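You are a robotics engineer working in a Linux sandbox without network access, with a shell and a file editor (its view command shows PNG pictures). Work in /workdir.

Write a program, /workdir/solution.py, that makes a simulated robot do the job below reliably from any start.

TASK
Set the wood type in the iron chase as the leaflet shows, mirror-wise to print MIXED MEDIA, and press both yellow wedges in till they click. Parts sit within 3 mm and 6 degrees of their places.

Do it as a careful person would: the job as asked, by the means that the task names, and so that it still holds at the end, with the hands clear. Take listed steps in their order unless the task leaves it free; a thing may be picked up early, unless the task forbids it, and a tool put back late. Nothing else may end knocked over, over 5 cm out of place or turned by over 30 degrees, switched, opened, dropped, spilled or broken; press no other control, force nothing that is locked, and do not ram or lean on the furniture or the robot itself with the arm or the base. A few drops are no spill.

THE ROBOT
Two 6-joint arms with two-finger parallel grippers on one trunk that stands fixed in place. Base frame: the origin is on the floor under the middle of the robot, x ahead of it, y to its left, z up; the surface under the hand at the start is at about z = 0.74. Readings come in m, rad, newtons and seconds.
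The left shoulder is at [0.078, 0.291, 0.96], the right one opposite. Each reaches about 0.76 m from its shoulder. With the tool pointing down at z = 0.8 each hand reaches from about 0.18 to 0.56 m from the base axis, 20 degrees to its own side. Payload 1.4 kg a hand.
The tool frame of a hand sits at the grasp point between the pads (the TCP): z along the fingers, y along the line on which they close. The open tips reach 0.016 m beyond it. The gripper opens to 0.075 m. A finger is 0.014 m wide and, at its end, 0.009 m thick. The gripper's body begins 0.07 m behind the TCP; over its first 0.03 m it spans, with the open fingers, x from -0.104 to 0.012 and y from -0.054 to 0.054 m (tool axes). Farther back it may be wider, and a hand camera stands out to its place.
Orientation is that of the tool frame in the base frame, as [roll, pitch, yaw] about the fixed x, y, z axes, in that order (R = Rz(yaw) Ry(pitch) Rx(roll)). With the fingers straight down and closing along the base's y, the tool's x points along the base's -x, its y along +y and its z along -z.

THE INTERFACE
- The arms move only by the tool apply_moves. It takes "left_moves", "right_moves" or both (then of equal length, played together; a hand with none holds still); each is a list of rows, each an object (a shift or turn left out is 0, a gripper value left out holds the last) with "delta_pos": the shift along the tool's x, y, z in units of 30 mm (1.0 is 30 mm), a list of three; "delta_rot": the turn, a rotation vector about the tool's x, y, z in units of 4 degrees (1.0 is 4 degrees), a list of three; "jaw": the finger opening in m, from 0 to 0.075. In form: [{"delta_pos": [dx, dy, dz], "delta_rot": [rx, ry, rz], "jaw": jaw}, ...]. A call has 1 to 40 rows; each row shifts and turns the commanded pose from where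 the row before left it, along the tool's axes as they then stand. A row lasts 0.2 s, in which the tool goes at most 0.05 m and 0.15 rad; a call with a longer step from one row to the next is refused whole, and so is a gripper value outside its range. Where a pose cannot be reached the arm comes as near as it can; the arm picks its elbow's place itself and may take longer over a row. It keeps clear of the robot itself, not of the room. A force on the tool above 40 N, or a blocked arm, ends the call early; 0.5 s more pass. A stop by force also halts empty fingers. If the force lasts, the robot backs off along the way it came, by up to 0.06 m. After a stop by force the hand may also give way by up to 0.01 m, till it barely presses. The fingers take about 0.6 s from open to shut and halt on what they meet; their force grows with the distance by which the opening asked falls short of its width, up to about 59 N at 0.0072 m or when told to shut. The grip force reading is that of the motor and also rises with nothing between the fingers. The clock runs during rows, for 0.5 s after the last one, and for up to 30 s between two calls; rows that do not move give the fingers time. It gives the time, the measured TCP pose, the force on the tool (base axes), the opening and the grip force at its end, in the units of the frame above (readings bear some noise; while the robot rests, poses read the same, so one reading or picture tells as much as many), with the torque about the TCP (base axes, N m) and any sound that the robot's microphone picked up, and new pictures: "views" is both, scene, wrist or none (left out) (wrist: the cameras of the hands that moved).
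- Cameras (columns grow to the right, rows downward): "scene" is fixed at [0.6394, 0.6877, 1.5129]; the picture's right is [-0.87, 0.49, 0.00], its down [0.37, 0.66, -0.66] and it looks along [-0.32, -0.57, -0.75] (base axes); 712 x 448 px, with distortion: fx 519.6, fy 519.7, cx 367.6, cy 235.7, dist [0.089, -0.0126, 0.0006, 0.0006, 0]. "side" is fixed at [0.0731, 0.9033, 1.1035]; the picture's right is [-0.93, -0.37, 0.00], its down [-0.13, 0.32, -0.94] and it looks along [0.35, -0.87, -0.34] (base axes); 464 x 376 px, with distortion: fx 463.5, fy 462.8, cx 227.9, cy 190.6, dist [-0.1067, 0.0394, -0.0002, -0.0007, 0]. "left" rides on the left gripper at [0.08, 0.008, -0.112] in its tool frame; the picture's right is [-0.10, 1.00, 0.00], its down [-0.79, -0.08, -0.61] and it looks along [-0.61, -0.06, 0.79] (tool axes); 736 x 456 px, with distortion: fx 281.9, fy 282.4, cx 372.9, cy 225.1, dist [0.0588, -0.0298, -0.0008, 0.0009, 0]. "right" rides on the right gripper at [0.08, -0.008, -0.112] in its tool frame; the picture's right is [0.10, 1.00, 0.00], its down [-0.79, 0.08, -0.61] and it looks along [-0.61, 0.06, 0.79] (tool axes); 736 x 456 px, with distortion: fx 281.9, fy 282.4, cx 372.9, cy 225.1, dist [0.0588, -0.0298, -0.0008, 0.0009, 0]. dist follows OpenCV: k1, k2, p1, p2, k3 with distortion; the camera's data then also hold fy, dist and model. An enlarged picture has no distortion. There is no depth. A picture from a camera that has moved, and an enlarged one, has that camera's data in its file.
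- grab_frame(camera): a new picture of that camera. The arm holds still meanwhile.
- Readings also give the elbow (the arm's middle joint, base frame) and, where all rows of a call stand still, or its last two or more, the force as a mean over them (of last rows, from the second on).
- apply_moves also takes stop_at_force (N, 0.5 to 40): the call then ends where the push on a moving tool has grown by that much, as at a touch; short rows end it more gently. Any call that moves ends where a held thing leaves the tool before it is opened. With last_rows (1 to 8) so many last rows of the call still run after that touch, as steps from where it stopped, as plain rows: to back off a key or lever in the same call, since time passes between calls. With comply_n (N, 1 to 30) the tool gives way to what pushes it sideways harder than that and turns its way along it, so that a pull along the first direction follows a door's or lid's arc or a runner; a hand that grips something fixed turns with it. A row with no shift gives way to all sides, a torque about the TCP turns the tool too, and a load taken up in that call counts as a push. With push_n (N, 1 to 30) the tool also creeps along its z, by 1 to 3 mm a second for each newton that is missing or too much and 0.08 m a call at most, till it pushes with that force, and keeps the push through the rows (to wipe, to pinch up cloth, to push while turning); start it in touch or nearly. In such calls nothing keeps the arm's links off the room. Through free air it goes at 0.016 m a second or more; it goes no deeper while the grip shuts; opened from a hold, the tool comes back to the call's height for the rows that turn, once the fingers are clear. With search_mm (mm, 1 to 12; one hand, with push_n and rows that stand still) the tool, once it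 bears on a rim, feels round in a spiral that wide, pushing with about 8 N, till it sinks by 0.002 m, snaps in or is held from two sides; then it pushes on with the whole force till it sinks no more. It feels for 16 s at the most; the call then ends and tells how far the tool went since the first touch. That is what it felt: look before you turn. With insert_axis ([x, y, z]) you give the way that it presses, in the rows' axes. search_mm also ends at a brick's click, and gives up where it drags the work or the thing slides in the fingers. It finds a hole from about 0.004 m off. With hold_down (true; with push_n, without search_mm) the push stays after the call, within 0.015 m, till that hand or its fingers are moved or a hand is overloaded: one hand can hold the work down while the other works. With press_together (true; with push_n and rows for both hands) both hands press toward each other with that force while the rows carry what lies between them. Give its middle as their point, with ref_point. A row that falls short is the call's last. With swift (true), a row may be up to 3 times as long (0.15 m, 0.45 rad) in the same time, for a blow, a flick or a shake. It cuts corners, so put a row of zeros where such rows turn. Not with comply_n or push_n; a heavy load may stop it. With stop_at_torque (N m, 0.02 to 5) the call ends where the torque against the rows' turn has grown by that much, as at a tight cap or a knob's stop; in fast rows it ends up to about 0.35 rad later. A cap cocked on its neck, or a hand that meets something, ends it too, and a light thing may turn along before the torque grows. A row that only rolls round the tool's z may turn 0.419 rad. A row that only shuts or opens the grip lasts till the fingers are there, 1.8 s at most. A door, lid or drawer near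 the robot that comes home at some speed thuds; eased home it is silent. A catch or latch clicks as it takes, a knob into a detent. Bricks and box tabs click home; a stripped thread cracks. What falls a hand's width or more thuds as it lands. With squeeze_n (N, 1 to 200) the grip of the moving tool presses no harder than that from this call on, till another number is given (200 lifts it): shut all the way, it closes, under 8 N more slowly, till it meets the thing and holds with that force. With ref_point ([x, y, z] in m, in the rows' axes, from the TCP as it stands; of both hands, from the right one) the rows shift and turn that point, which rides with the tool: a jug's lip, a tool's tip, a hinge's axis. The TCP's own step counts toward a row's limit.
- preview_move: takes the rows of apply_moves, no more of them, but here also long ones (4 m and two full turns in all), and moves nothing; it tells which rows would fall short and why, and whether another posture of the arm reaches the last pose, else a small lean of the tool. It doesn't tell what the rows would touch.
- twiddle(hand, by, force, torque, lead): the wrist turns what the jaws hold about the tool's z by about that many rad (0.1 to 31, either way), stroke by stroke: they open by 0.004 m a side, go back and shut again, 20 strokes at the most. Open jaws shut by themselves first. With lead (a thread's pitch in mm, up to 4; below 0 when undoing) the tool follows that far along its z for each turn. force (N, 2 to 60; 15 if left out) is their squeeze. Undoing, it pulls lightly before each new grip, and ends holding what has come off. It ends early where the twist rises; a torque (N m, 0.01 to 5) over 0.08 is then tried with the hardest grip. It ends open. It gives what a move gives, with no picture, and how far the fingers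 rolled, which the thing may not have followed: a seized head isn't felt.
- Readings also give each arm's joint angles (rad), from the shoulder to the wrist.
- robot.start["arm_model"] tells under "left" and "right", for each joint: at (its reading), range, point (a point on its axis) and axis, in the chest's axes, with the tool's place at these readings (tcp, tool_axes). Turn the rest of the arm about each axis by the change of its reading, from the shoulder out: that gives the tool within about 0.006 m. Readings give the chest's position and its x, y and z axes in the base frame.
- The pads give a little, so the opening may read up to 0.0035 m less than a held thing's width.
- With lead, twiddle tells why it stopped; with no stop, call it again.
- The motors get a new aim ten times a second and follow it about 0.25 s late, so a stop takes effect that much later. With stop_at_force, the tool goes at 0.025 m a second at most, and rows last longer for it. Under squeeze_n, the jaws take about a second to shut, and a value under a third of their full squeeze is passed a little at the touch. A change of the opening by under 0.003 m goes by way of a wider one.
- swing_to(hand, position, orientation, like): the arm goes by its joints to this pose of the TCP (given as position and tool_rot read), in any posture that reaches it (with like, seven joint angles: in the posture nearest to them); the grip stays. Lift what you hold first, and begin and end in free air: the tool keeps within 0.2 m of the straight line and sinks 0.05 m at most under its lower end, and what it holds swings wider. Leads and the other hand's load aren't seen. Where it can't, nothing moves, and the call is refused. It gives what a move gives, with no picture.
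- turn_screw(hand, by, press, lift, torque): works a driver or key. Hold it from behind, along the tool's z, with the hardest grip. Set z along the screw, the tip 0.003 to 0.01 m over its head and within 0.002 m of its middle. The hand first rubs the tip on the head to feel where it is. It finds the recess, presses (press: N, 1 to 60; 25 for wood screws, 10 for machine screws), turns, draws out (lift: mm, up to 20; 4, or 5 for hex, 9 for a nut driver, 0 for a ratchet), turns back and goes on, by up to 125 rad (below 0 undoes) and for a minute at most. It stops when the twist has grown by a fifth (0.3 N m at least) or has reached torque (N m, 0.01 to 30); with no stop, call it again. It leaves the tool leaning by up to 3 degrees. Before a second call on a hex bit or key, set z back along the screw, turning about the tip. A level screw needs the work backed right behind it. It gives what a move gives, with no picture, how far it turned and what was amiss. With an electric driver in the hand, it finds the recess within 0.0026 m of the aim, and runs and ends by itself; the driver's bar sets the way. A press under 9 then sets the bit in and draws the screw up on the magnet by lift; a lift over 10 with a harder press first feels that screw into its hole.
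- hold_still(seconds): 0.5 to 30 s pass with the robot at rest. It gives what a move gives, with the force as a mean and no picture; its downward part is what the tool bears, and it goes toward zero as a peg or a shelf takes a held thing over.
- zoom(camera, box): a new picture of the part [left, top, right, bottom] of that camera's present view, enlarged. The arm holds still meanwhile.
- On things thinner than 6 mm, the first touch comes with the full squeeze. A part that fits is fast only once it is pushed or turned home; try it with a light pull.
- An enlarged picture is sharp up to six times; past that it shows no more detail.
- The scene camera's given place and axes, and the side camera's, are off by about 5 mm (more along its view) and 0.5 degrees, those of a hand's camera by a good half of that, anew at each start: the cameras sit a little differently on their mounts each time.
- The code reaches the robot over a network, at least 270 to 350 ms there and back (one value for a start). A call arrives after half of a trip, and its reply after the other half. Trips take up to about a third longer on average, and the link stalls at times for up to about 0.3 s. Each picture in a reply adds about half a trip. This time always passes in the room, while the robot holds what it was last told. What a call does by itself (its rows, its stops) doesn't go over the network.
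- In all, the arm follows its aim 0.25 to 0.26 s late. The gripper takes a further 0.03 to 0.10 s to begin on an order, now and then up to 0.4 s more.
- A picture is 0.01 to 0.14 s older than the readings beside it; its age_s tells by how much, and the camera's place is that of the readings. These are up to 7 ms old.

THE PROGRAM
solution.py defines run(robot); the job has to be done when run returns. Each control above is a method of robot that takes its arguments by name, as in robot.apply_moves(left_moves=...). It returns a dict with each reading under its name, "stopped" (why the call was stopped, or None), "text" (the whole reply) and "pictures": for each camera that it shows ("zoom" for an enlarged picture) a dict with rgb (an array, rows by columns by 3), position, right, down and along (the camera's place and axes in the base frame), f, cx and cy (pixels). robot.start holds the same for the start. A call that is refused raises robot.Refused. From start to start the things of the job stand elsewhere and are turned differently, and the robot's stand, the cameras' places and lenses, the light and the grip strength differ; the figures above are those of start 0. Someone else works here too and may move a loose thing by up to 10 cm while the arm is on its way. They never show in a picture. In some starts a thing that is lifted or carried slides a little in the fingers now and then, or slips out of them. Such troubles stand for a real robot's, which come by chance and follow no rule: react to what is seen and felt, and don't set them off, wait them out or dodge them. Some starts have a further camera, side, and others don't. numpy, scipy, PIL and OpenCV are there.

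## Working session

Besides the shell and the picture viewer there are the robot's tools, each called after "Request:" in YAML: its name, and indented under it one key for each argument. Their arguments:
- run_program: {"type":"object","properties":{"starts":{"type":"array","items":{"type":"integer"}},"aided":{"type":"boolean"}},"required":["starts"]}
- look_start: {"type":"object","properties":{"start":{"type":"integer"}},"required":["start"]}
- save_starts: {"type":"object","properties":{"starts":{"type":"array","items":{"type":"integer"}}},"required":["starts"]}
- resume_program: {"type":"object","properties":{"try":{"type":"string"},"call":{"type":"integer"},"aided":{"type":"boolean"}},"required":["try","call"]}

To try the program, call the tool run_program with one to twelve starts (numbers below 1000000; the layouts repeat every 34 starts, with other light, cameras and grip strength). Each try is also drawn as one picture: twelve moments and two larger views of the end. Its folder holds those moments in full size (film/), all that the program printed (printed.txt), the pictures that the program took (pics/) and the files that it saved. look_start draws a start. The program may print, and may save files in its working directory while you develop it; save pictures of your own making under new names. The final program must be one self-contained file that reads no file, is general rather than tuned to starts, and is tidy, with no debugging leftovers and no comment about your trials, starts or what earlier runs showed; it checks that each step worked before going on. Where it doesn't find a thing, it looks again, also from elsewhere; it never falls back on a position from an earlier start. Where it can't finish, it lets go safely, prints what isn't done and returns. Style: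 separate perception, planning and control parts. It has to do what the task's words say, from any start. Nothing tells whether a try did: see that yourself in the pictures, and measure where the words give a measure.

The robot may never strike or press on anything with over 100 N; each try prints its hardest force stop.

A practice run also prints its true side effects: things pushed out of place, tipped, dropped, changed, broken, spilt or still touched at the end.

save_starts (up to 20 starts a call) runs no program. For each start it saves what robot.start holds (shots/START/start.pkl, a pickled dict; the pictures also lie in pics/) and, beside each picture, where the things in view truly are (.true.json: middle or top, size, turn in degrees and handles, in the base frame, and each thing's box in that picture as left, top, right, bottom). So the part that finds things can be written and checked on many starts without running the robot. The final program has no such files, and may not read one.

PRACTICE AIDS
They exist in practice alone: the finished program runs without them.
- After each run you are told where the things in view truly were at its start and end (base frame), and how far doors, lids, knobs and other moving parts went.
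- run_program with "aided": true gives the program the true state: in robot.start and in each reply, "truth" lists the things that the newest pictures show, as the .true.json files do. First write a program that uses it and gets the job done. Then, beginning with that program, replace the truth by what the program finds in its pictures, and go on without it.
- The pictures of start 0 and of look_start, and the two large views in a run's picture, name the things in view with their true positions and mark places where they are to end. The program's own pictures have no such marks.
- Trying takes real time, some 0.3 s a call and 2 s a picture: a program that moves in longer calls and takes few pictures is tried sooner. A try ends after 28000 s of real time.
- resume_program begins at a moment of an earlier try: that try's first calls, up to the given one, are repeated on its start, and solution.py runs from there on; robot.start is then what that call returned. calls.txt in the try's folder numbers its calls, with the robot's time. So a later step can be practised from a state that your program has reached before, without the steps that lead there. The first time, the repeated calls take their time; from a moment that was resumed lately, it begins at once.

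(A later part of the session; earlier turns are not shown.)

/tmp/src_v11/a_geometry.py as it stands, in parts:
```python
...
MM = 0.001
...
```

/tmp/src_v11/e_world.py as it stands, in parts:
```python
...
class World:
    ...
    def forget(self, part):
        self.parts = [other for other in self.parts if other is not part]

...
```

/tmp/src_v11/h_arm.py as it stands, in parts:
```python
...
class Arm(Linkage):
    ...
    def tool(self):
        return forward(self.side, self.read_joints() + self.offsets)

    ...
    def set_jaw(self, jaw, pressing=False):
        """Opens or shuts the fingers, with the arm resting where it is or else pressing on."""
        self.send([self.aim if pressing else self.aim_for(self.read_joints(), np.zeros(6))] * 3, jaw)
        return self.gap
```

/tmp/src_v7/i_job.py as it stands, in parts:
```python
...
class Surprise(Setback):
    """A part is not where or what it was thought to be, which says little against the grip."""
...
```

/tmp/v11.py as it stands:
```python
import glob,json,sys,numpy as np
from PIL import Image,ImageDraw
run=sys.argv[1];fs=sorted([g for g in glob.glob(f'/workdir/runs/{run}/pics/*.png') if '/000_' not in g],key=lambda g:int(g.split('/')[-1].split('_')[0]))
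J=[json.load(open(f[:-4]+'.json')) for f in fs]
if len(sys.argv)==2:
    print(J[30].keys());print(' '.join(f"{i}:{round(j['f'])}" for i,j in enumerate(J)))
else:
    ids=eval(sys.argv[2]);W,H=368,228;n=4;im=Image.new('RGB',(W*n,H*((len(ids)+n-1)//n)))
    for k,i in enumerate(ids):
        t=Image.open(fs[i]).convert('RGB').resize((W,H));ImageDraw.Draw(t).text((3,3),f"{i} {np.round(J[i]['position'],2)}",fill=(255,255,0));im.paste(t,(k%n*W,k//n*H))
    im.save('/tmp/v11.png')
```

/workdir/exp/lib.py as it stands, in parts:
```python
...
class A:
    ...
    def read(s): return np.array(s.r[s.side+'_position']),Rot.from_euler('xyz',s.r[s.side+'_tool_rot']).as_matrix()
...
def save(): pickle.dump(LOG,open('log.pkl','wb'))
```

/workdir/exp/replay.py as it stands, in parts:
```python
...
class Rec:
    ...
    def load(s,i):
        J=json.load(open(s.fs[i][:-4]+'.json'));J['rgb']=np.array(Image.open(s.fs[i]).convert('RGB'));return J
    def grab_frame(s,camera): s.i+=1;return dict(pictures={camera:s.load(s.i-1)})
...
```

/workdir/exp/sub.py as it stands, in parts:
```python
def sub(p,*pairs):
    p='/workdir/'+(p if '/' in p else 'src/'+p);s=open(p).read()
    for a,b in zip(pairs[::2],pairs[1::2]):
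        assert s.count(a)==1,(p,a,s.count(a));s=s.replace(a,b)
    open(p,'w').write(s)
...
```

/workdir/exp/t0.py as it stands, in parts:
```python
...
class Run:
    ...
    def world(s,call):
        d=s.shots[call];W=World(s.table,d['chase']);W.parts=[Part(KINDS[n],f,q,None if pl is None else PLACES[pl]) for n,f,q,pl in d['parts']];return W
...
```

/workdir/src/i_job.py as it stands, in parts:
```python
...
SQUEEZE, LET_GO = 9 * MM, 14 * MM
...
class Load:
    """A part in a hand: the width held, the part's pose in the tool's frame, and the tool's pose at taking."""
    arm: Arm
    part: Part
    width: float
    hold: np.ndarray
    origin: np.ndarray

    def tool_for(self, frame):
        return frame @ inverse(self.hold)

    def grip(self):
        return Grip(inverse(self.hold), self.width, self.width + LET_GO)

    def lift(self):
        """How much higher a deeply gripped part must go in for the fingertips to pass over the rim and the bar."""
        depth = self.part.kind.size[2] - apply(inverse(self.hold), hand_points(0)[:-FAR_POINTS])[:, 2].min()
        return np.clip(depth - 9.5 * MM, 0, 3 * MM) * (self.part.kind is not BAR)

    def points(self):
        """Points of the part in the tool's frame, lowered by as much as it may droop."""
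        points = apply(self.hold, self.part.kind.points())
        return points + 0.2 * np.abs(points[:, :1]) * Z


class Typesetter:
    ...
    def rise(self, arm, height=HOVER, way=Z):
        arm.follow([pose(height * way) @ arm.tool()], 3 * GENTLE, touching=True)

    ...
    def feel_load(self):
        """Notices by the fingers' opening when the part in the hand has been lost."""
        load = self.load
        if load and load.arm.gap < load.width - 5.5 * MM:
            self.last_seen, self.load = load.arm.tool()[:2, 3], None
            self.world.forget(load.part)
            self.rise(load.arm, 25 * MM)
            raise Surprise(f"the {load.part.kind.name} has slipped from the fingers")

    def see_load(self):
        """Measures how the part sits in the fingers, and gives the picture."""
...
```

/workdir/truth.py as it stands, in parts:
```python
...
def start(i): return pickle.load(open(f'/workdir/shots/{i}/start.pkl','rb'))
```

View /tmp/v11.png

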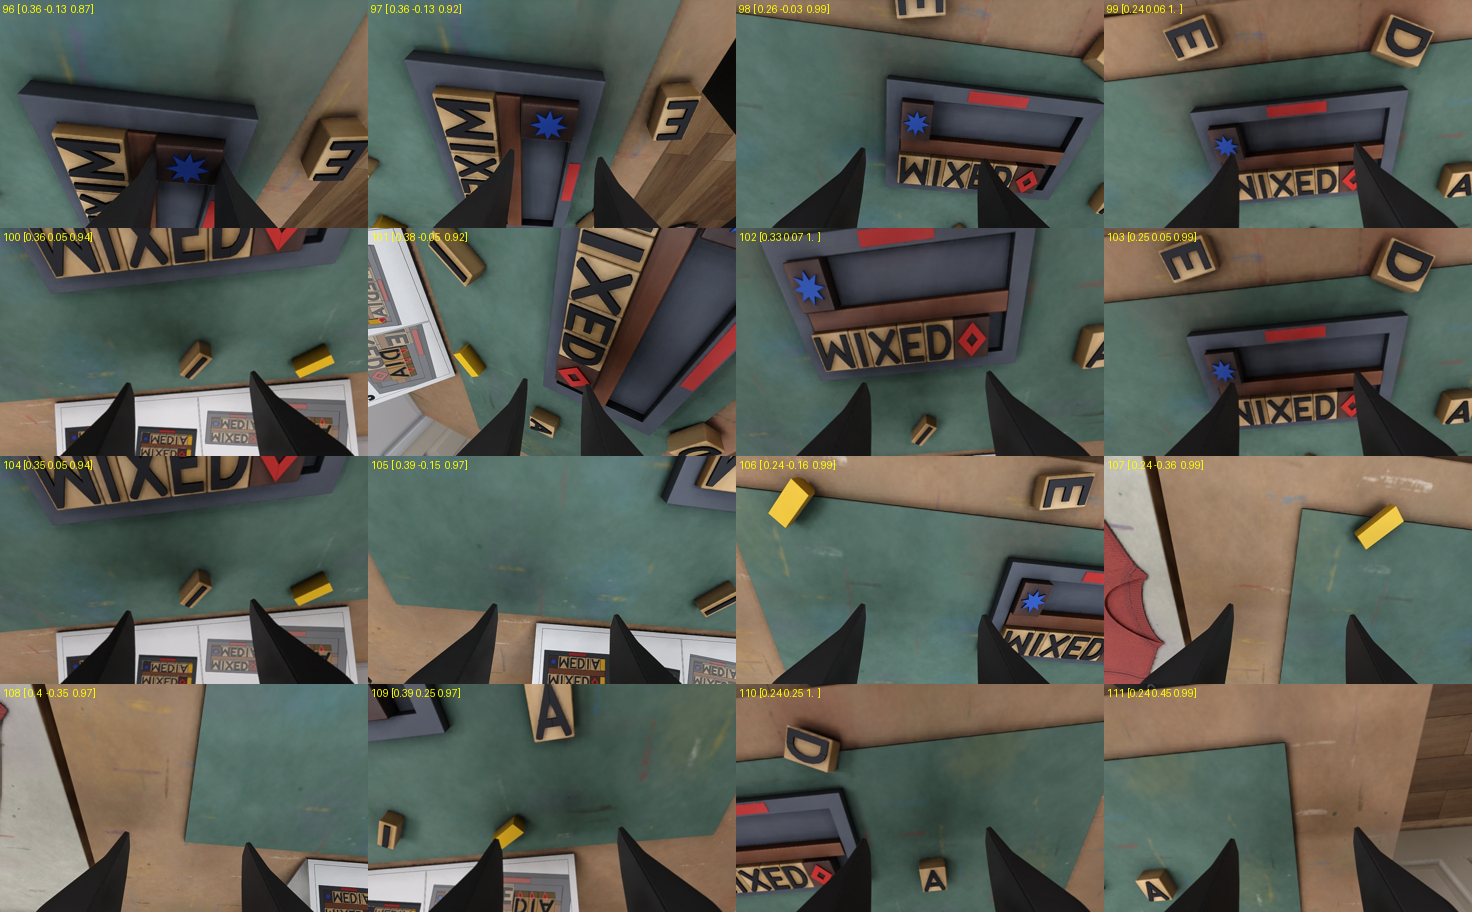

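View /workdir/runs/050_start2810/film.png

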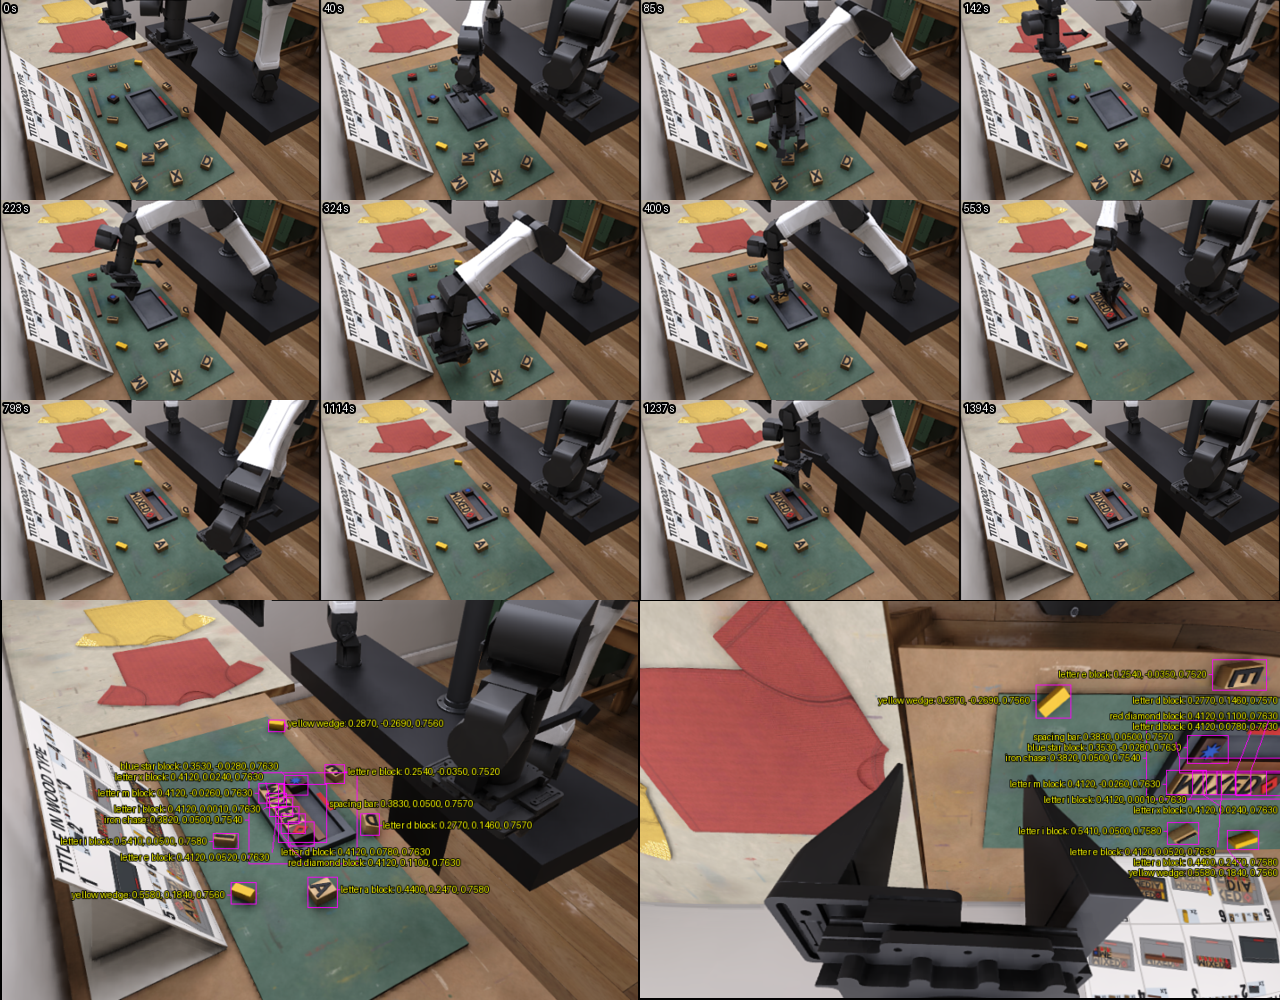

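```bash
cd /workdir; python3 /tmp/v11.py 050_start2810 "range(14,26)"; sed -n 28,75p runs/050_start2810/calls.txt | tr '\n' ';'
```

```text
28 66.1 s apply_moves;29 69.6 s apply_moves;30 69.9 s zoom;31 76.8 s apply_moves;32 77.1 s zoom;33 84.7 s apply_moves;34 85.0 s zoom;35 88.0 s apply_moves;36 88.3 s zoom;37 90.5 s apply_moves;38 92.4 s apply_moves;39 94.2 s apply_moves;40 94.5 s zoom;41 97.7 s apply_moves;42 99.3 s apply_moves;43 103.6 s apply_moves;44 107.4 s apply_moves;45 107.7 s zoom;46 119.8 s apply_moves;47 123.2 s apply_moves;48 123.5 s zoom;49 132.8 s apply_moves;50 133.1 s zoom;51 138.3 s apply_moves;52 141.6 s apply_moves;53 141.8 s zoom;54 151.2 s apply_moves;55 151.5 s zoom;56 157.5 s apply_moves;57 157.8 s zoom;58 161.9 s apply_moves;59 162.1 s zoom;60 165.4 s apply_moves;61 168.3 s apply_moves;62 168.6 s zoom;63 173.4 s apply_moves;64 173.7 s zoom;65 180.2 s apply_moves;66 180.5 s zoom;67 185.0 s apply_moves;68 185.3 s zoom;69 189.3 s apply_moves;70 193.0 s apply_moves;71 193.2 s zoom;72 204.4 s apply_moves;73 207.9 s apply_moves;74 208.2 s zoom;75 223.2 s apply_moves;
```

View /tmp/v11.png

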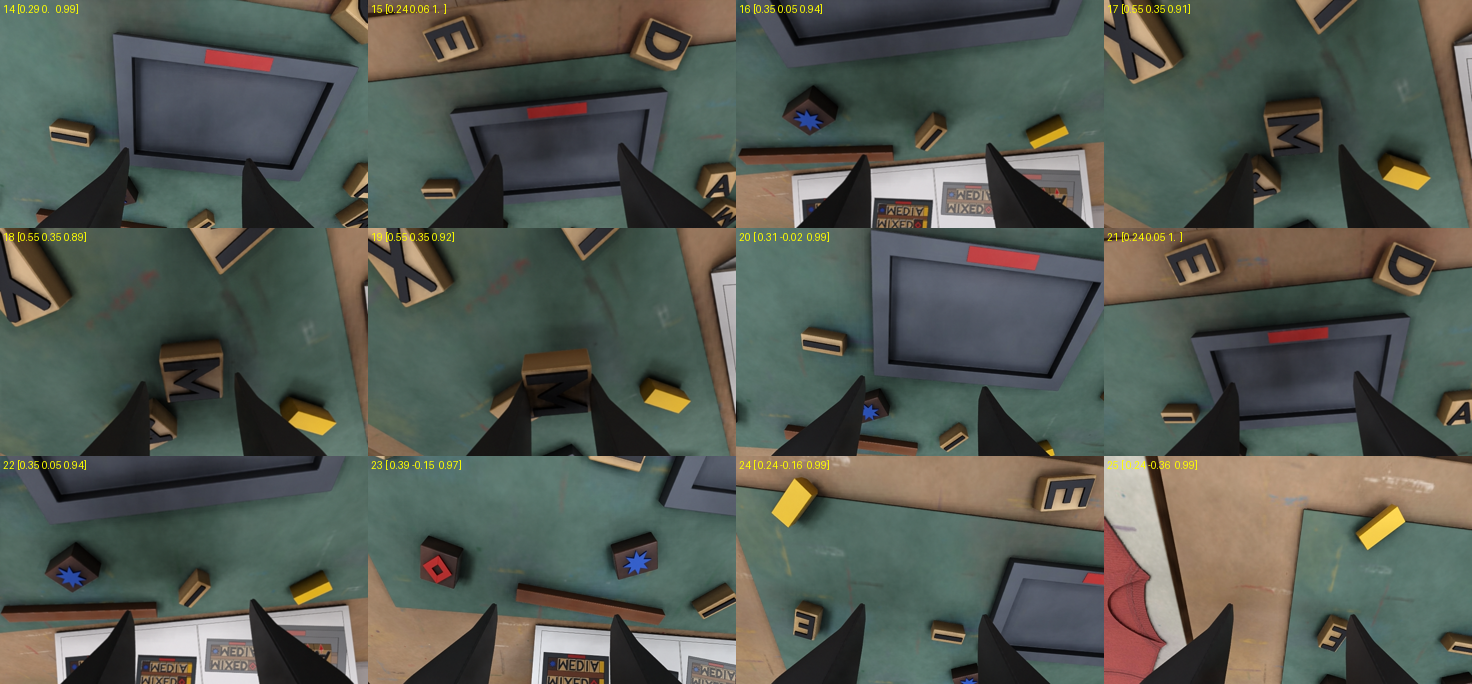

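```bash
cd /workdir; for f in $(grep -l "slipped" runs/*/printed.txt); do d=$(dirname $f); echo "$d drop_injected=$(grep -c 'DROP\|inject' $d/solution.py) $(grep -c slipped $f) $(grep slipped $f | sed 's/Setback: the //;s/ has slipped.*//' | tr '\n' ',')"; done; cat exp/drop.py; cat exp/dev.py | head -80
```

```text
runs/017_start0 drop_injected=0 1 yellow wedge,
runs/019_start19 drop_injected=0 1 yellow wedge,
runs/020_start2 drop_injected=1 3 letter M,letter M,letter X,
runs/020_start7 drop_injected=1 4 letter D,letter D,letter D,letter D,
runs/020_start8 drop_injected=1 5 letter X,red diamond,red diamond,spacing bar,spacing bar,
runs/026_start15 drop_injected=0 1 letter M,
runs/027_start34 drop_injected=1 5 letter E,letter M,letter E,yellow wedge,yellow wedge,
runs/027_start35 drop_injected=1 5 letter M,letter I,letter I,letter E,spacing bar,
runs/027_start36 drop_injected=1 5 letter D,letter D,letter D,letter D,blue star,
runs/027_start40 drop_injected=1 5 letter E,letter E,letter E,letter E,red diamond,
runs/027_start41 drop_injected=1 3 red diamond,spacing bar,spacing bar,
runs/027_start42 drop_injected=1 2 letter M,letter X,
runs/027_start44 drop_injected=1 5 letter M,letter M,letter X,letter X,red diamond,
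runs/027_start45 drop_injected=1 5 letter X,letter X,letter M,letter E,letter A,
runs/033_start20 drop_injected=0 1 red diamond,
runs/038_start25 drop_injected=0 1 spacing bar,
runs/042_start29 drop_injected=0 1 letter I,
runs/047_start1467 drop_injected=0 1 letter D,
runs/050_start2810 drop_injected=0 1 letter M,
# ---- development only: lets parts fall on purpose, to exercise the recovery ----
import sys
_DR = dict(rng=None, left=5, mode=None)
_o_take = Typesetter.take
def _take(s, plan):
    if _DR['rng'] is None: _DR['rng'] = np.random.default_rng(int(abs(plan.arm.robot.start['left_position'][0]) * 1e4) + _SALT)
    _DR['mode'] = None
    _o_take(s, plan)
    if _DR['left'] and _DR['rng'].random() < .27:
        _DR['mode'] = _DR['rng'].choice(_MODES); _DR['left'] -= 1
Typesetter.take = _take
_o_send2 = Arm.send
def _send2(arm, aims, jaw=None):
    ts, mode = _S['ts'], _DR['mode']
    if not (mode and ts.load and sys._getframe(2).f_code.co_name == 'travel'): return _o_send(arm, aims, jaw) if 0 else _o_send2(arm, aims, jaw)
    _DR['mode'] = None; log('DROP', mode, ts.load.part.kind.name)
    n = max(1, int(len(aims) * dict(lift=0, tip=0, mid=.5, late=.85, over=1)[mode]))
    _o_send2(arm, aims[:n]); here = arm.aim
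    if mode == 'tip':
        ways = [raised(about(here[:3, 3], turn(here[:3, 1], a * DEG)) @ here, .03) for a in (-55, 55, -45, 45)]
        ways = [w for w in ways if np.isfinite(strain(arm, w[None], .05, ts.world, ts.world.obstacles(ts.load.part), .3)[0])]
        if ways: _o_send2(arm, [raised(here, .03), ways[0]])
    _o_send2(arm, [arm.aim] * 2, ts.load.width + .02); _o_send2(arm, [arm.aim] * 3, ts.load.width - SQUEEZE)
    if mode == 'tip': _o_send2(arm, [raised(here, .03)])
    arm.aim = arm.read
    return False
Arm.send = _send2
_SALT, _MODES = 0, ['lift', 'mid', 'mid', 'late', 'late', 'over', 'over']
# ---- development logging (not part of the final program) ----
import pickle, time, traceback, functools
np.set_printoptions(precision=1, suppress=True, linewidth=200)
_U = np.r_[[1e3] * 3, [1 / DEG] * 3]
_S = dict(t=0, call=0, truth=[], depth=0, ts=None, shots=[])
_F = open('log.txt', 'w')
def log(*a):
    print('#%d' % _S['call'], ' '.join(' '.join(map(str, a)).split()).replace('[ ', '[') if 'Traceback' not in str(a[0]) else a[0], file=_F, flush=True)
def _fmt(f): 
    return '(%.1f %.1f %.1f | %.1f %.1f y%.1f)' % (*f[:3, 3] * 1e3, np.arcsin(f[2, 1]) / DEG, -np.arcsin(f[2, 0]) / DEG, heading(f) / DEG)
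def _true_in_chase(kind, est):
    T = _S['truth']; C = [t for t in T if t['name'] == 'iron chase'] or _S.get('lastC')
    if not C: return ''
    _S['lastC'] = C
    Cf = shift(*C[0]['centre']) @ turn(Z, C[0]['yaw'] * DEG) @ shift(z=-.008); best = None
    for t in T:
        if kind.name.lower() in t['name']:
            h = kind.size[2] + (.002 if 'block' in t['name'] else 0)
            f = inverse(Cf) @ shift(*t['centre']) @ turn(Z, t['yaw'] * DEG) @ shift(z=-h / 2)
            d = np.linalg.norm(f[:3, 3] - est[:3, 3])
            if best is None or d < best[0]: best = (d, f, t)
    return '' if best is None else 'TRUE(%.1f %.1f %.1f | tilt %d y%.0f)' % (*best[1][:3, 3] * 1e3, best[2]['tilt'], heading(best[1]) / DEG)
def _part(part):
    w = _S['ts'].world; e = inverse(w.chase) @ part.frame
    return part.kind.name + ' inchase' + _fmt(e) + ' ' + _true_in_chase(part.kind, e)
class _Robot:
    def __init__(s, r): s.r = r; s.start = r.start; s.Refused = r.Refused; _S['truth'] = r.start.get('truth', [])
    def __getattr__(s, n):
        def f(**k):
            r = getattr(s.r, n)(**k); _S['call'] += 1; _S['t'] = r.get('time_s', _S['t'])
            if r.get('truth') and r.get('pictures'):
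                T = r['truth']; _S['truth'] = T['things'] if isinstance(T, dict) else T
            if n == 'apply_moves':
                side = 'left' if 'left_moves' in k else 'right'
                extra = [l for l in r['text'].splitlines() if not l.startswith(('time_s', 'left_', 'right_', 'chest', 'truth')) and 'joints allow' not in l]
                log('. move', side[0], len(k[side + '_moves']), 'gap %.1f' % (r[side + '_finger_gap'] * 1e3), 'F', r[side + '_contact_force'], r['stopped'] or '', ' / '.join(extra)[:260])
            return r
        return f
def _wrap(cls, name, before=None, after=None):
    orig = getattr(cls, name) if cls else globals()[name]
    @functools.wraps(orig)
    def f(*a, **k):
        if before: log(name, before(*a, **k)); _S['depth'] += 1
        try: r = orig(*a, **k)
        except (Setback, Stuck) as e:
            if not hasattr(e, 'logged'): log('!!', type(e).__name__, e); e.logged = 1
            raise
        finally:
            if before: _S['depth'] -= 1
        if after:
            t = after(r, *a, **k)
            if t: log(name, '->', t)
        return r
    setattr(cls, name, f) if cls else globals().__setitem__(name, f)
def _gd(p):
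    if p is None: return 'None'
    g = p.grip; x = g.tool[:3, 0]
    return '%s %s cost %.1f pitch %+d tool(x%s y%s) open %.0f %s %s' % (p.part.kind.name, p.arm.side, p.cost, round(np.degrees(-np.arcsin(x[2]))), g.tool[:3, 0], g.tool[:3, 1], g.opening * 1e3, _fmt(p.part.frame), 'DIRECT' if p.spot is None else 'to ' + _fmt(p.spot))
def _shot(r, arm, *a, **k):
    w = _S['ts'].world
    _S['shots'].append(dict(call=_S['call'], side=arm.side, tool=arm.tool(), camera=r.camera.copy(), gap=arm.gap, truth=_S['truth'], chase=w and w.chase.copy(),
        parts=w and [(p.kind.name, p.frame.copy(), p.quality, p.place and PLACES.index(p.place)) for p in w.parts]))
    pickle.dump(dict(shots=_S['shots'], table=w and {k: v for k, v in w.table.__dict__.items() if k != 'green'}), open('shots.pkl', 'wb'))
_wrap(None, 'plan_move', after=lambda r, *a: _gd(r))
_wrap(None, 'fit_held', after=lambda r, pic, kind, tool, hold, *a: 'score %.2f share %.2f change %s' % (r.score, r.share, to_twist(inverse(hold) @ inverse(tool) @ r.frame) * _U))
_wrap(None, 'calibrate', after=lambda r, s: '%d sightings %s %s %s' % (len(s), r[0]['left'] / DEG, r[0]['right'] / DEG, _fmt(r[1])))
_wrap(None, 'route', after=lambda r, *a: 'vias %d' % (len(r) - 1) if len(r) > 1 else '')
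_wrap(Arm, 'look', after=_shot)
_wrap(Arm, 'settle', after=lambda r, arm, tool, *a, **k: '%s' % (difference(arm.tool(), tool) * _U))
_wrap(World, 'measure', after=lambda r, w, pic, part: '%s%s score %.2f share %.2f change %s' % ('SET ' * bool(part.place), part.kind.name, r.score, r.share, to_twist(inverse(part.frame) @ r.frame) * _U))
_wrap(World, 'fit_chase', after=lambda r, *a, **k: 'score %.2f share %.2f' % (r.score, r.share))
_wrap(None, 'identify', after=lambda r, *a: '%s %.2f %.2f %s' % (r[0] and r[0].name, r[1].score, r[1].share, _fmt(r[1].frame)) if r[1].score > .6 else '')
_wrap(World, 'admit', after=lambda r, w, pic, kind, fit, *a: '%s score %.2f share %.2f %s %s' % (kind and kind.name, fit.score, fit.share, _fmt(fit.frame), 'ADDED') if w.parts and w.parts[-1].frame is fit.frame else '')
_o_send = Arm.send; _S['sends'] = []
def _send(arm, aims, jaw=None):
    import sys
    rec = dict(call=_S['call'] + 1, side=arm.side, before=arm.read_joints(), aim0=solve(arm.side, arm.aim)[0], aims=solve(arm.side, np.array(aims))[0], state=arm.play.state.copy(),
               touching=sys._getframe(1).f_locals.get('touching'), by=sys._getframe(2).f_code.co_name, loaded=bool(_S['ts'].load))
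    r = _o_send(arm, aims, jaw); _S['sends'].append(dict(rec, after=arm.read_joints(), done=r, t=_S['t'])); pickle.dump(_S['sends'], open('sends.pkl', 'wb')); return r
Arm.send = _send
```

```bash
cd /workdir; for r in 017_start0 019_start19 026_start15; do echo "== $r"; n=$(grep -n "slipped" runs/$r/log.txt | head -1 | cut -d: -f1); sed -n "$((n-9)),$((n+1))p" runs/$r/log.txt | cut -c1-230; sed -n "$n,\$p" runs/$r/log.txt | grep "ADDED" | head -1 | cut -c1-200; sed -n "1,${n}p" runs/$r/log.txt | grep "plan_move" | tail -1 | cut -c1-220; done
```

```text
== 017_start0
#346 fit_held -> score 0.98 share 0.74 change [-0.9 -0.3 -1.1 -0.3 -1.3 0. ]
#346 put_down
#346 route -> vias 1
#347 . move r 17 gap 37.1 F [3.0, 2.7, 0.8]
#348 fit_held -> score 0.00 share 0.75 change [-0. 0. -0.4 -0. 0.1 0. ]
#349 . move r 5 gap 28.6 F [0.1, 0.7, 0.4] stopped in row 1 (right hand): the held thing left the tool; the commanded pose is now the measured one stopped in row 1 (right hand): the held thing left the tool; the commanded pose is 
#350 . move r 11 gap 28.6 F [0.3, -0.3, 2.7]
#350 forget -> yellow wedge inchase(152.1 -15.5 46.4 | 0.6 -12.4 y-136.1) TRUE(135.9 -27.4 -2.5 | tilt 90 y-137)
#351 . move r 3 gap 28.6 F [0.1, -0.4, -1.2]
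#351 !! Setback the yellow wedge has slipped from the fingers
#351 advance ==== 14 yellow wedge cpu 179
#353 admit -> yellow wedge score 0.89 share 1.00 (384.9 -77.5 751.2 | 0.3 89.3 y-66.5) ADDED
#338 plan_move -> yellow wedge right cost 1.8 pitch +55 tool(x[0.6 -0. -0.8] y[0. -1. 0.]) open 54 (394.3 -77.6 751.0 | -0.7 -89.3 y-160.0) to (393.4 -79.5 747.7 | 0.0 -12.0 y142.0)
== 019_start19
#534 . move l 5 gap 15.0 F [-0.4, 0.0, -0.9]
#535 fit_held -> score 0.00 share 0.38 change [-0.1 -0.3 1.5 0.5 0.2 0.1]
#535 put_down
#536 . move l 13 gap 14.7 F [2.6, 0.7, -1.8]
#537 fit_held -> score 0.74 share 0.37 change [-0.3 -6.2 -1.8 -4.4 -0.1 0.3]
#538 . move l 5 gap 15.3 F [0.1, -0.4, 2.3]
#539 . move l 5 gap 6.5 F [-0.5, 0.1, -0.1] stopped in row 2 (left hand): the held thing left the tool; the commanded pose is now the measured one stopped in row 2 (left hand): the held thing left the tool; the commanded pose is n
#539 forget -> yellow wedge inchase(-177.8 2.3 43.1 | -5.4 0.2 y-29.4) TRUE(-171.0 4.0 41.5 | tilt 3 y150)
#540 . move l 3 gap 6.5 F [-0.2, -0.4, -1.2]
#540 !! Setback the yellow wedge has slipped from the fingers
#540 advance ==== 14 yellow wedge cpu 407
#542 admit -> yellow wedge score 0.84 share 1.00 (501.9 248.6 743.7 | -0.2 -4.5 y56.9) ADDED
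#521 plan_move -> yellow wedge left cost 4.1 pitch +40 tool(x[-0. -0.8 -0.6] y[-1. 0. 0.]) open 32 (521.7 -136.3 742.5 | -1.2 -0.2 y-142.6) to (506.0 249.7 746.0 | 0.0 -0.0 y-122.6)
== 026_start15
#260 fit_held -> score 0.92 share 0.87 change [0.2 -0. 0.1 -0.1 -0.1 -0. ]
#260 put_down
#260 route -> vias 1
#261 . move l 17 gap 38.8 F [3.9, -2.3, -0.7]
#262 fit_held -> score 0.89 share 0.87 change [0.1 -0. 0.1 -0. -0. 0. ]
#263 . move l 5 gap 28.9 F [0.2, -0.2, 2.0]
#264 . move l 5 gap 30.4 F [0.4, -0.1, 0.3] stopped in row 1 (left hand): the held thing left the tool; the commanded pose is now the measured one stopped in row 1 (left hand): the held thing left the tool; the commanded pose is n
#264 forget -> letter M inchase(-162.5 -55.4 51.1 | 0.2 -0.6 y-88.8) TRUE(-162.0 -55.2 48.5 | tilt 1 y-89)
#265 . move l 3 gap 30.4 F [-0.5, 1.3, -1.3]
#265 !! Surprise the letter M has slipped from the fingers
#265 advance ==== 8 letter M cpu 100
#267 admit -> letter M score 0.90 share 1.00 (359.4 99.0 744.4 | 0.9 -1.1 y-175.7) ADDED
#251 plan_move -> letter M left cost 2.2 pitch +15 tool(x[1. -0. -0.3] y[-0. -1. 0.]) open 56 (575.2 250.9 741.7 | -0.1 -0.2 y-177.7) to (360.5 97.6 746.0 | 0.0 -0.0 y-175.6)
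```

```bash
cd /workdir; python3 - <<'E'
import glob,json,numpy as np
from PIL import Image,ImageDraw
W,H=368,228;rows=[]
for run in ('033_start20','038_start25','042_start29','047_start1467'):
    fs=sorted([g for g in glob.glob(f'/workdir/runs/{run}/pics/*.png') if '/000_' not in g],key=lambda g:int(g.split('/')[-1].split('_')[0]))
    J=[json.load(open(f[:-4]+'.json')) for f in fs]
    # viewpoint pictures: camera high and looking nearly straight
    print(run,len(fs),' '.join(f"{i}:{np.round(np.array(j['position'])*100).astype(int).tolist()}".replace(' ','') for i,j in enumerate(J) if i>13 and j['position'][2]>0.945))
E
```

```text
033_start20 159 14:[29,0,99] 15:[28,5,99] 18:[29,-16,99] 19:[29,-36,99] 21:[43,24,97] 22:[28,25,99] 23:[28,45,99] 64:[35,11,99] 65:[28,5,99] 67:[31,6,97] 68:[28,5,99] 71:[29,-16,99] 72:[29,-36,99] 74:[43,24,97] 75:[28,25,99] 124:[39,12,95] 137:[29,0,97] 138:[33,9,99] 147:[46,20,95] 156:[40,20,95] 157:[29,0,97] 158:[33,9,99]
038_start25 176 14:[29,0,99] 15:[33,-4,99] 18:[33,-24,99] 19:[33,16,99] 20:[44,16,95] 22:[34,36,99] 114:[45,18,95] 154:[34,12,97] 155:[38,21,99] 164:[51,33,95] 173:[46,33,95] 174:[34,12,97] 175:[38,21,99]
042_start29 162 14:[31,1,99] 15:[29,10,99] 18:[29,-10,99] 19:[28,-31,99] 20:[43,-30,97] 21:[44,30,97] 120:[30,-1,99] 138:[34,12,97] 139:[30,15,99] 140:[36,8,97] 159:[34,12,97] 160:[30,15,99] 161:[36,8,97]
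047_start1467 129 14:[29,0,99] 15:[24,6,99] 17:[39,-15,98] 18:[25,-16,100] 91:[22,27,99] 110:[29,2,99] 111:[29,11,99] 117:[41,8,95] 127:[29,2,99] 128:[29,11,99]
```

```bash
cd /workdir; python3 - <<'E'
import glob,json,numpy as np
from PIL import Image,ImageDraw
W,H=368,228;rows=[]
sets=(('033_start20',(63,64,65,66)),('038_start25',(76,77,78,79)),('042_start29',(118,119,120,121)),('047_start1467',(89,90,91,92)))
im=Image.new('RGB',(W*4,H*4))
for r,(run,ids) in enumerate(sets):
    fs=sorted([g for g in glob.glob(f'/workdir/runs/{run}/pics/*.png') if '/000_' not in g],key=lambda g:int(g.split('/')[-1].split('_')[0]))
    J=[json.load(open(f[:-4]+'.json')) for f in fs]
    if run=='038_start25':
        w=[i for i,j in enumerate(J) if round(j['f']) in range(345,360) and i>14];print(w);ids=range(w[2],w[2]+4)
    for k,i in enumerate(ids):
        t=Image.open(fs[i]).convert('RGB').resize((W,H));ImageDraw.Draw(t).text((3,3),f"{run} {i} {np.round(J[i]['position'],2)}",fill=(255,255,0));im.paste(t,(k*W,r*H))
im.save('/tmp/v11.png')
E
```

```text
[70, 71, 73, 74, 76, 77, 79, 80, 81, 83, 84, 86, 87, 89, 90, 91, 92, 93, 94, 95, 96, 97, 98, 99, 100, 101, 102, 162, 163, 171, 172]
```

View /tmp/v11.png

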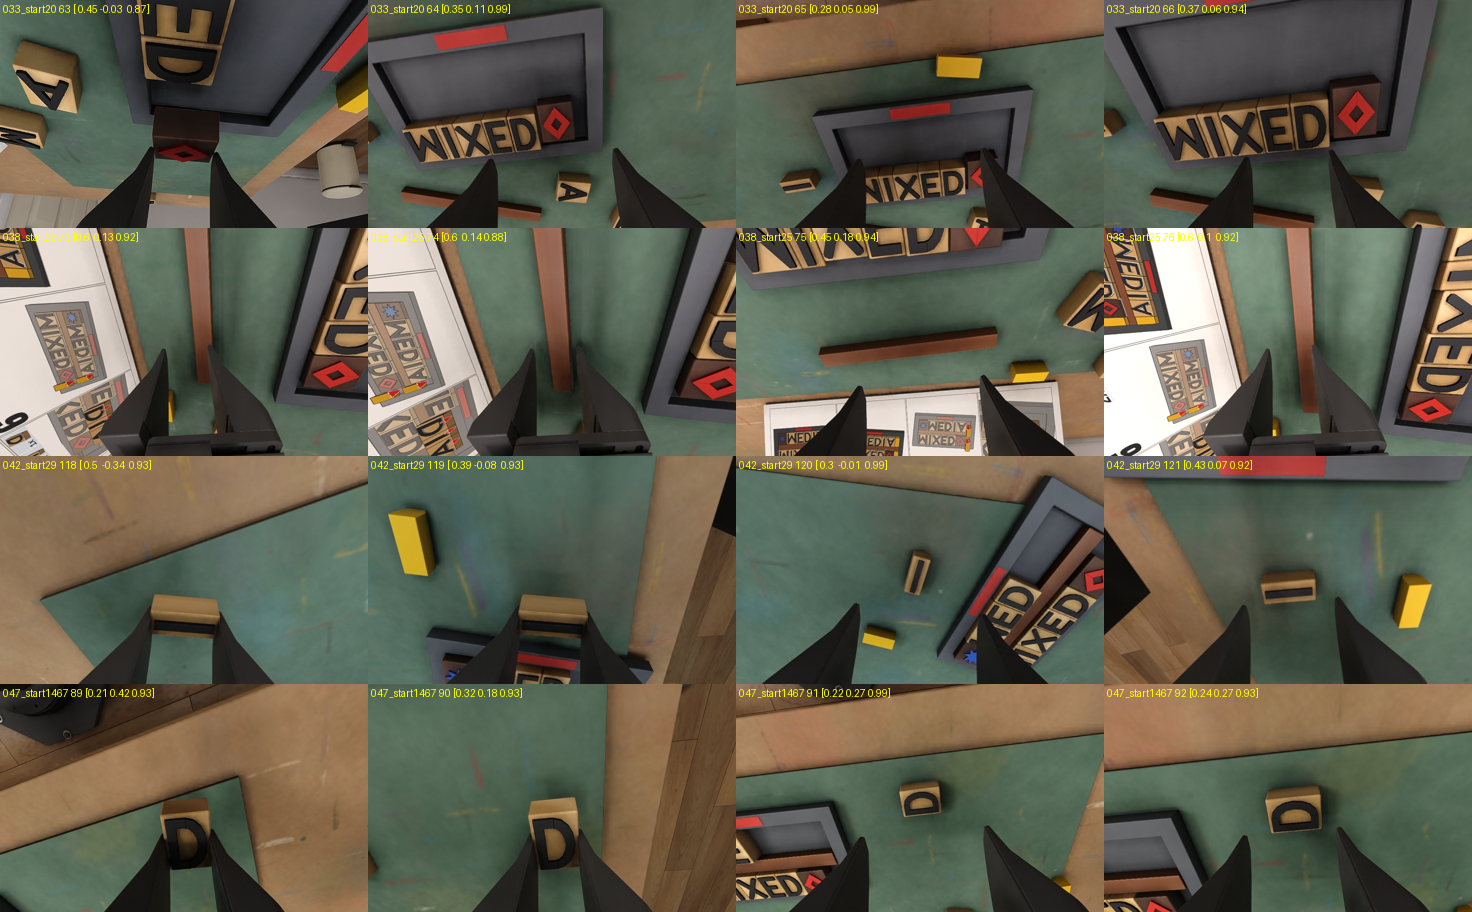

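```bash
cd /workdir; cat > solution.py <<'E'
def run(robot):
    print(robot.start["text"][:1800])
    r = robot.grab_frame(camera="scene")
    T = r["truth"]; T = T["things"] if isinstance(T, dict) else T
    for t in T:
        if "letter m" in t["name"]: print(t["name"], t["centre"], t["yaw"], t["tilt"])
E
```

```text
(no output)
```

Request:
resume_program:
  try: "050_start2810"
  call: 41
  aided: true

```text
start 2810: the program ran to its end; ended at 96 s after 1 calls; force stops 0; side effects: wt m0 is still touched; picture: runs/051_start2810/film.png
truly, at the start (base frame, m): iron chase middle [0.382, 0.05, 0.754], turned -90.0 degrees; letter m block middle [0.502, 0.273, 0.758], turned -118.0 degrees; letter i block middle [0.415, -0.11, 0.758], turned 175.0 degrees; letter x block middle [0.458, 0.374, 0.758], turned 166.0 degrees; letter e block middle [0.254, -0.035, 0.752], turned -170.0 degrees; letter d block middle [0.345, 0.377, 0.758], turned -57.0 degrees; red diamond block middle [0.525, -0.261, 0.758], turned 73.0 degrees; blue star block middle [0.496, -0.066, 0.758], turned -155.0 degrees; letter m block middle [0.564, 0.338, 0.758], turned -84.0 degrees; letter e block middle [0.416, -0.283, 0.758], turned 74.0 degrees; letter d block middle [0.277, 0.146, 0.757], turned 155.0 degrees; letter i block middle [0.541, 0.05, 0.758], turned 53.0 degrees; letter a block middle [0.44, 0.247, 0.758], turned 92.0 degrees; spacing bar middle [0.566, -0.092, 0.752], turned -96.0 degrees; yellow wedge middle [0.558, 0.184, 0.756], turned 36.0 degrees; yellow wedge middle [0.287, -0.269, 0.756], turned 47.0 degrees
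truly, at the end (base frame, m): iron chase middle [0.382, 0.05, 0.754], turned -90.0 degrees; letter m block middle [0.406, -0.019, 0.79], turned -90.0 degrees; letter i block middle [0.415, -0.11, 0.758], turned 175.0 degrees; letter x block middle [0.458, 0.374, 0.758], turned 166.0 degrees; letter e block middle [0.254, -0.035, 0.752], turned -170.0 degrees; letter d block middle [0.345, 0.377, 0.758], turned -57.0 degrees; red diamond block middle [0.525, -0.261, 0.758], turned 73.0 degrees; blue star block middle [0.496, -0.066, 0.758], turned -155.0 degrees; letter m block middle [0.564, 0.338, 0.758], turned -84.0 degrees; letter e block middle [0.416, -0.283, 0.758], turned 74.0 degrees; letter d block middle [0.277, 0.146, 0.757], turned 155.0 degrees; letter i block middle [0.541, 0.05, 0.758], turned 53.0 degrees; letter a block middle [0.44, 0.247, 0.758], turned 92.0 degrees; spacing bar middle [0.566, -0.092, 0.752], turned -96.0 degrees; yellow wedge middle [0.558, 0.184, 0.756], turned 36.0 degrees; yellow wedge middle [0.287, -0.269, 0.756], turned 47.0 degrees
time_s: 95.8
left_position: [0.4089, -0.0089, 0.8186]
left_tool_rot: [-3.117, 0.04, 1.599]
left_contact_force: [-6.6, 5.1, -1.1]
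left_torque: [-0.05, -0.04, -0.09]
left_finger_gap: 0.0341
left_gripper_force: 31.3
left_joint angles: [0.773, 1.019, 0.0, 0.942, 1.168, 1.524, -0.77]
left_elbow: [0.2336, 0.1295, 1.0997]
right_position: [0.2678, -0.3932, 0.9898]
right_tool_rot: [-3.121, 0.011, 3.061]
right_contact_force: [1.8, 0.1, 0.9]
right_torque: [0.01, 0.03, -0.04]
right_finger_gap: 0.075
right_gripper_force: 0.1
right_joint angles: [-0.356, -0.024, 0.0, 1.808, 1.34, 1.588, -0.276]
right_elbow: [0.0697, -0.3029, 1.2251]
left joints allow a turn about the tool's z of: [1.222, -2.967]
chest position: [-0.0001, -0.0002, 0.9601]
chest axes: [[1.0, 0.0, 0.0], [0.0, 1.0, 0.0], [0.0, 0.0, 1.0]]
letter m block [0.406, -0.018, 0.791] -90.0 3
letter m block [0.564, 0.338, 0.758] -84.0 0
```

```bash
cd /workdir; export OMP_NUM_THREADS=1 OPENBLAS_NUM_THREADS=1; cp -r src /tmp/src_v12; python3 - <<'E'
exec(open('/workdir/exp/sub.py').read())
sub('src/i_job.py',
'''    """A part in a hand: the width held, the part's pose in the tool's frame, and the tool's pose at taking."""
''','''    """A part in a hand: the width held, the part's pose in the tool's frame, the tool's pose at taking,
    and whether the part has slid so far that it hangs by its figure."""
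''',
'''    origin: np.ndarray

''','''    origin: np.ndarray
    hangs: bool = False

''',
'''        """Notices by the fingers' opening when the part in the hand has been lost."""
        load = self.load
        if load and load.arm.gap < load.width - 5.5 * MM:
            self.last_seen, self.load = load.arm.tool()[:2, 3], None
            self.world.forget(load.part)
            self.rise(load.arm, 25 * MM)
            raise Surprise(f"the {load.part.kind.name} has slipped from the fingers")
''','''        """Notices by the fingers' opening when the part in the hand has been lost, or nearly so."""
        load = self.load
        narrowing = load.width - load.arm.gap if load else 0.0
        if narrowing > SQUEEZE - 1.5 * MM:
            self.last_seen, self.load = load.arm.tool()[:2, 3], None
            self.world.forget(load.part)
            load.arm.set_jaw(load.width + LET_GO)
            self.rise(load.arm, 25 * MM)
            raise Surprise(f"the {load.part.kind.name} has slipped from the fingers")
        if narrowing > 5.5 * MM and not load.hangs:
            load.hangs = True
            raise Surprise(f"the {load.part.kind.name} has slid to the fingertips")
''',
'''        load = self.load
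        load.part.frame = load.arm.tool() @ load.hold
        spot = nearest_spot''','''        load = self.load
        self.see_load()
        spot = nearest_spot''')
E
python3 build.py; python3 exp/dry.py 13 | tail -2; python3 build.py exp/dev.py; sed -n 80,140p exp/dev.py | cut -c1-200
```

```text
2402 lines
The type is set and both wedges have clicked.
13 rows 2792 calls 283 pics 157 cpu 22
2519 lines
Arm.send = _send
_o_tc = World.track_chase
def _tc(w, pic, held=None):
    c = w.chase; r = _o_tc(w, pic, held); log('track_chase', r, to_twist(inverse(c) @ w.chase) * _U, _part(held) if held else ''); return r
World.track_chase = _tc
for _n in ('survey', 'search', 'shunt', 'push_bar', 'let_go', 'put_down', 'line_up', 'press', 'proofread', 'unload'): _wrap(Typesetter, _n, before=lambda *a, **k: '')
_wrap(Typesetter, 'look_at', before=lambda s, p, *a: p * 1e3)
_wrap(Typesetter, 'take', before=lambda s, p: p.part.kind.name)
_wrap(Typesetter, 'advance', before=lambda s, p: '==== %d %s cpu %.0f' % (PLACES.index(p), p.kind.name, time.process_time()))
_wrap(Typesetter, 'set_in', before=lambda s, e, *a: _fmt(e.place.frame) + ' MIRROR' * e.near_edge_leads)
_wrap(Typesetter, 'inspect', after=lambda r, s, arm, part: '%s place %s' % (_part(part), part.place and part.place.frame[:2, 3] * 1e3))
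_wrap(World, 'forget', after=lambda r, w, part: _part(part))
_wrap(None, 'identify_fallen', after=lambda r, pic, pt, kind, *a: '%s %.2f %.2f %s z%s' % (kind.name, r.score, r.share, _fmt(r.frame), r.frame[:3, 2]) if r.score > .55 else '')
_o_rt = World.review_type
def _rt(w, pic):
    before = {p: p.place for p in w.parts}; _o_rt(w, pic)
    for p in w.parts:
        if before.get(p) is not p.place: log('PLACE', p.place and PLACES.index(p.place), _part(p))
World.review_type = _rt
_o_init = Typesetter.__init__
def _init(s, robot): _S['ts'] = s; _o_init(s, robot)
Typesetter.__init__ = _init
_o_run = run
_o_survey = Typesetter.survey
def _survey(s):
    _o_survey(s)
    if _S.get('resumed'): s.proofread()
Typesetter.survey = _survey
def run(robot):
    robot = _Robot(robot)
    if 'left' not in robot.start.get('pictures', {}):
        _S['resumed'] = True; robot.start = dict(robot.start, pictures={s: robot.grab_frame(camera=s)['pictures'][s] for s in SIDES})
    try: _o_run(robot)
    except Exception:
        log(traceback.format_exc()); print('CRASH', traceback.format_exc()[-300:])
    log('END cpu %.0f' % time.process_time())
```

Request:
run_program:
  starts: [2810]
  aided: true

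```text
start 2810: the program ran to its end; ended at 885 s after 407 calls; force stops 0; side effects: none; picture: runs/052_start2810/film.png
truly, at the start (base frame, m): iron chase middle [0.382, 0.05, 0.754], turned -90.0 degrees; letter m block middle [0.502, 0.273, 0.758], turned -118.0 degrees; letter i block middle [0.415, -0.11, 0.758], turned 175.0 degrees; letter x block middle [0.458, 0.374, 0.758], turned 166.0 degrees; letter e block middle [0.254, -0.035, 0.752], turned -170.0 degrees; letter d block middle [0.345, 0.377, 0.758], turned -57.0 degrees; red diamond block middle [0.525, -0.261, 0.758], turned 73.0 degrees; blue star block middle [0.496, -0.066, 0.758], turned -155.0 degrees; letter m block middle [0.564, 0.338, 0.758], turned -84.0 degrees; letter e block middle [0.416, -0.283, 0.758], turned 74.0 degrees; letter d block middle [0.277, 0.146, 0.757], turned 155.0 degrees; letter i block middle [0.541, 0.05, 0.758], turned 53.0 degrees; letter a block middle [0.44, 0.247, 0.758], turned 92.0 degrees; spacing bar middle [0.566, -0.092, 0.752], turned -96.0 degrees; yellow wedge middle [0.558, 0.184, 0.756], turned 36.0 degrees; yellow wedge middle [0.287, -0.269, 0.756], turned 47.0 degrees
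truly, at the end (base frame, m): iron chase middle [0.383, 0.05, 0.754], turned -90.0 degrees; letter m block middle [0.412, -0.026, 0.763], turned -90.0 degrees; letter i block middle [0.412, 0.0, 0.763], turned -90.0 degrees; letter x block middle [0.412, 0.024, 0.763], turned 90.0 degrees; letter e block middle [0.353, 0.035, 0.763], turned -90.0 degrees; letter d block middle [0.412, 0.078, 0.763], turned -90.0 degrees; red diamond block middle [0.412, 0.109, 0.763], turned 90.0 degrees; blue star block middle [0.353, -0.029, 0.763], turned -90.0 degrees; letter m block middle [0.353, 0.005, 0.763], turned -90.0 degrees; letter e block middle [0.412, 0.051, 0.763], turned -90.0 degrees; letter d block middle [0.353, 0.062, 0.763], turned -90.0 degrees; letter i block middle [0.353, 0.084, 0.763], turned 90.0 degrees; letter a block middle [0.353, 0.109, 0.763], turned -90.0 degrees; spacing bar middle [0.383, 0.05, 0.757], turned -90.0 degrees; yellow wedge middle [0.412, 0.135, 0.762], turned -90.0 degrees; yellow wedge middle [0.353, 0.135, 0.762], turned 90.0 degrees
Setback: the spacing bar lies otherwise than thought.
Setback: the fingers have missed the yellow wedge.
The type is set and both wedges have clicked.
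```

Request:
save_starts:
  starts: [2810]

```text
shots/2810: start.pkl, pics/000_scene.true.json, pics/000_right.true.json, pics/000_left.true.json, pics/000_side.true.json
```

```bash
cd /workdir; export OMP_NUM_THREADS=1 OPENBLAS_NUM_THREADS=1; grep -n -B12 -A3 '!!' runs/052_start2810/log.txt | grep -v "SET \|identify" | cut -c1-210 | tail -42
```

```text
304-#134 fit_chase -> score 0.95 share 0.42
305-#134 track_chase True [-1.2 -0.3 2. 0. 0.1 0.1]
309-#134 inspect -> red diamond inchase(-60.8 29.3 5.3 | 0.2 0.3 y-179.4) TRUE(-60.0 30.0 5.5 | tilt 0 y180) place [-58.6 30.1]
310-#134 advance ==== 6 spacing bar cpu 39
311-#134 plan_move -> spacing bar right cost 3.6 pitch -15 tool(x[1. -0. 0.3] y[-0. -1. 0.]) open 34 (585.9 -98.0 743.7 | -1.9 2.9 y80.6) to (504.4 -203.0 746.0 | 0.0 -0.0 y-60.5)
312-#134 take spacing bar
313-#135 . move r 31 gap 33.7 F [-4.5, -0.9, 0.9]
314-#136 measure -> blue star score 0.86 share 0.74 change [-12.2 -5. -8.8 -1.4 -1.1 -1.1]
315-#136 measure -> spacing bar score 0.96 share 0.58 change [-10.3 12.8 0.5 1.6 -3.3 2.3]
316:#136 !! Surprise the spacing bar lies otherwise than thought
317-#136 advance ==== 6 spacing bar cpu 40
318-#136 plan_move -> spacing bar right cost 2.0 pitch +30 tool(x[-0.9 0. -0.5] y[0. 1. 0.]) open 34 (571.5 -106.0 744.3 | -0.2 -0.4 y82.9) DIRECT
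319-#136 take spacing bar
--
737-#321 . move l 4 gap 53.6 F [-5.8, 9.0, 1.4]
738-#322 . move l 2 gap 53.6 F [-1.1, 3.2, -0.6]
739-#322 settle -> [-1. -1.3 -0.3 -0. -0. -0.1]
740-#323 . move l 5 gap 53.6 F [-1.9, 4.1, 4.1]
741-#324 . move l 3 gap 41.0 F [-0.1, 1.0, 2.4]
742-#325 . move l 3 gap 54.0 F [-1.1, -1.0, 0.7]
743-#326 . move l 4 gap 54.0 F [2.5, -5.3, -1.2]
744-#326 look_at [292.7 -277.7]
745-#327 . move l 25 gap 54.0 F [2.8, 0.5, 0.9]
746-#328 . move r 7 gap 74.7 F [0.9, -0.4, 0.3]
747-#329 measure -> yellow wedge score 0.91 share 0.71 change [16.5 4.9 -2.5 -0.8 -3. 2.6]
748-#329 measure -> yellow wedge score 0.92 share 1.00 change [-1.1 2.3 -8.9 0.4 -0.3 0.1]
749:#329 !! Setback the fingers have missed the yellow wedge
750-#329 advance ==== 13 yellow wedge cpu 73
751-#329 forget -> yellow wedge inchase(322.5 -101.9 -2.4 | -0.3 0.2 y137.6) TRUE(320.0 -96.0 -0.5 | tilt 0 y138)
752-#329 search
```

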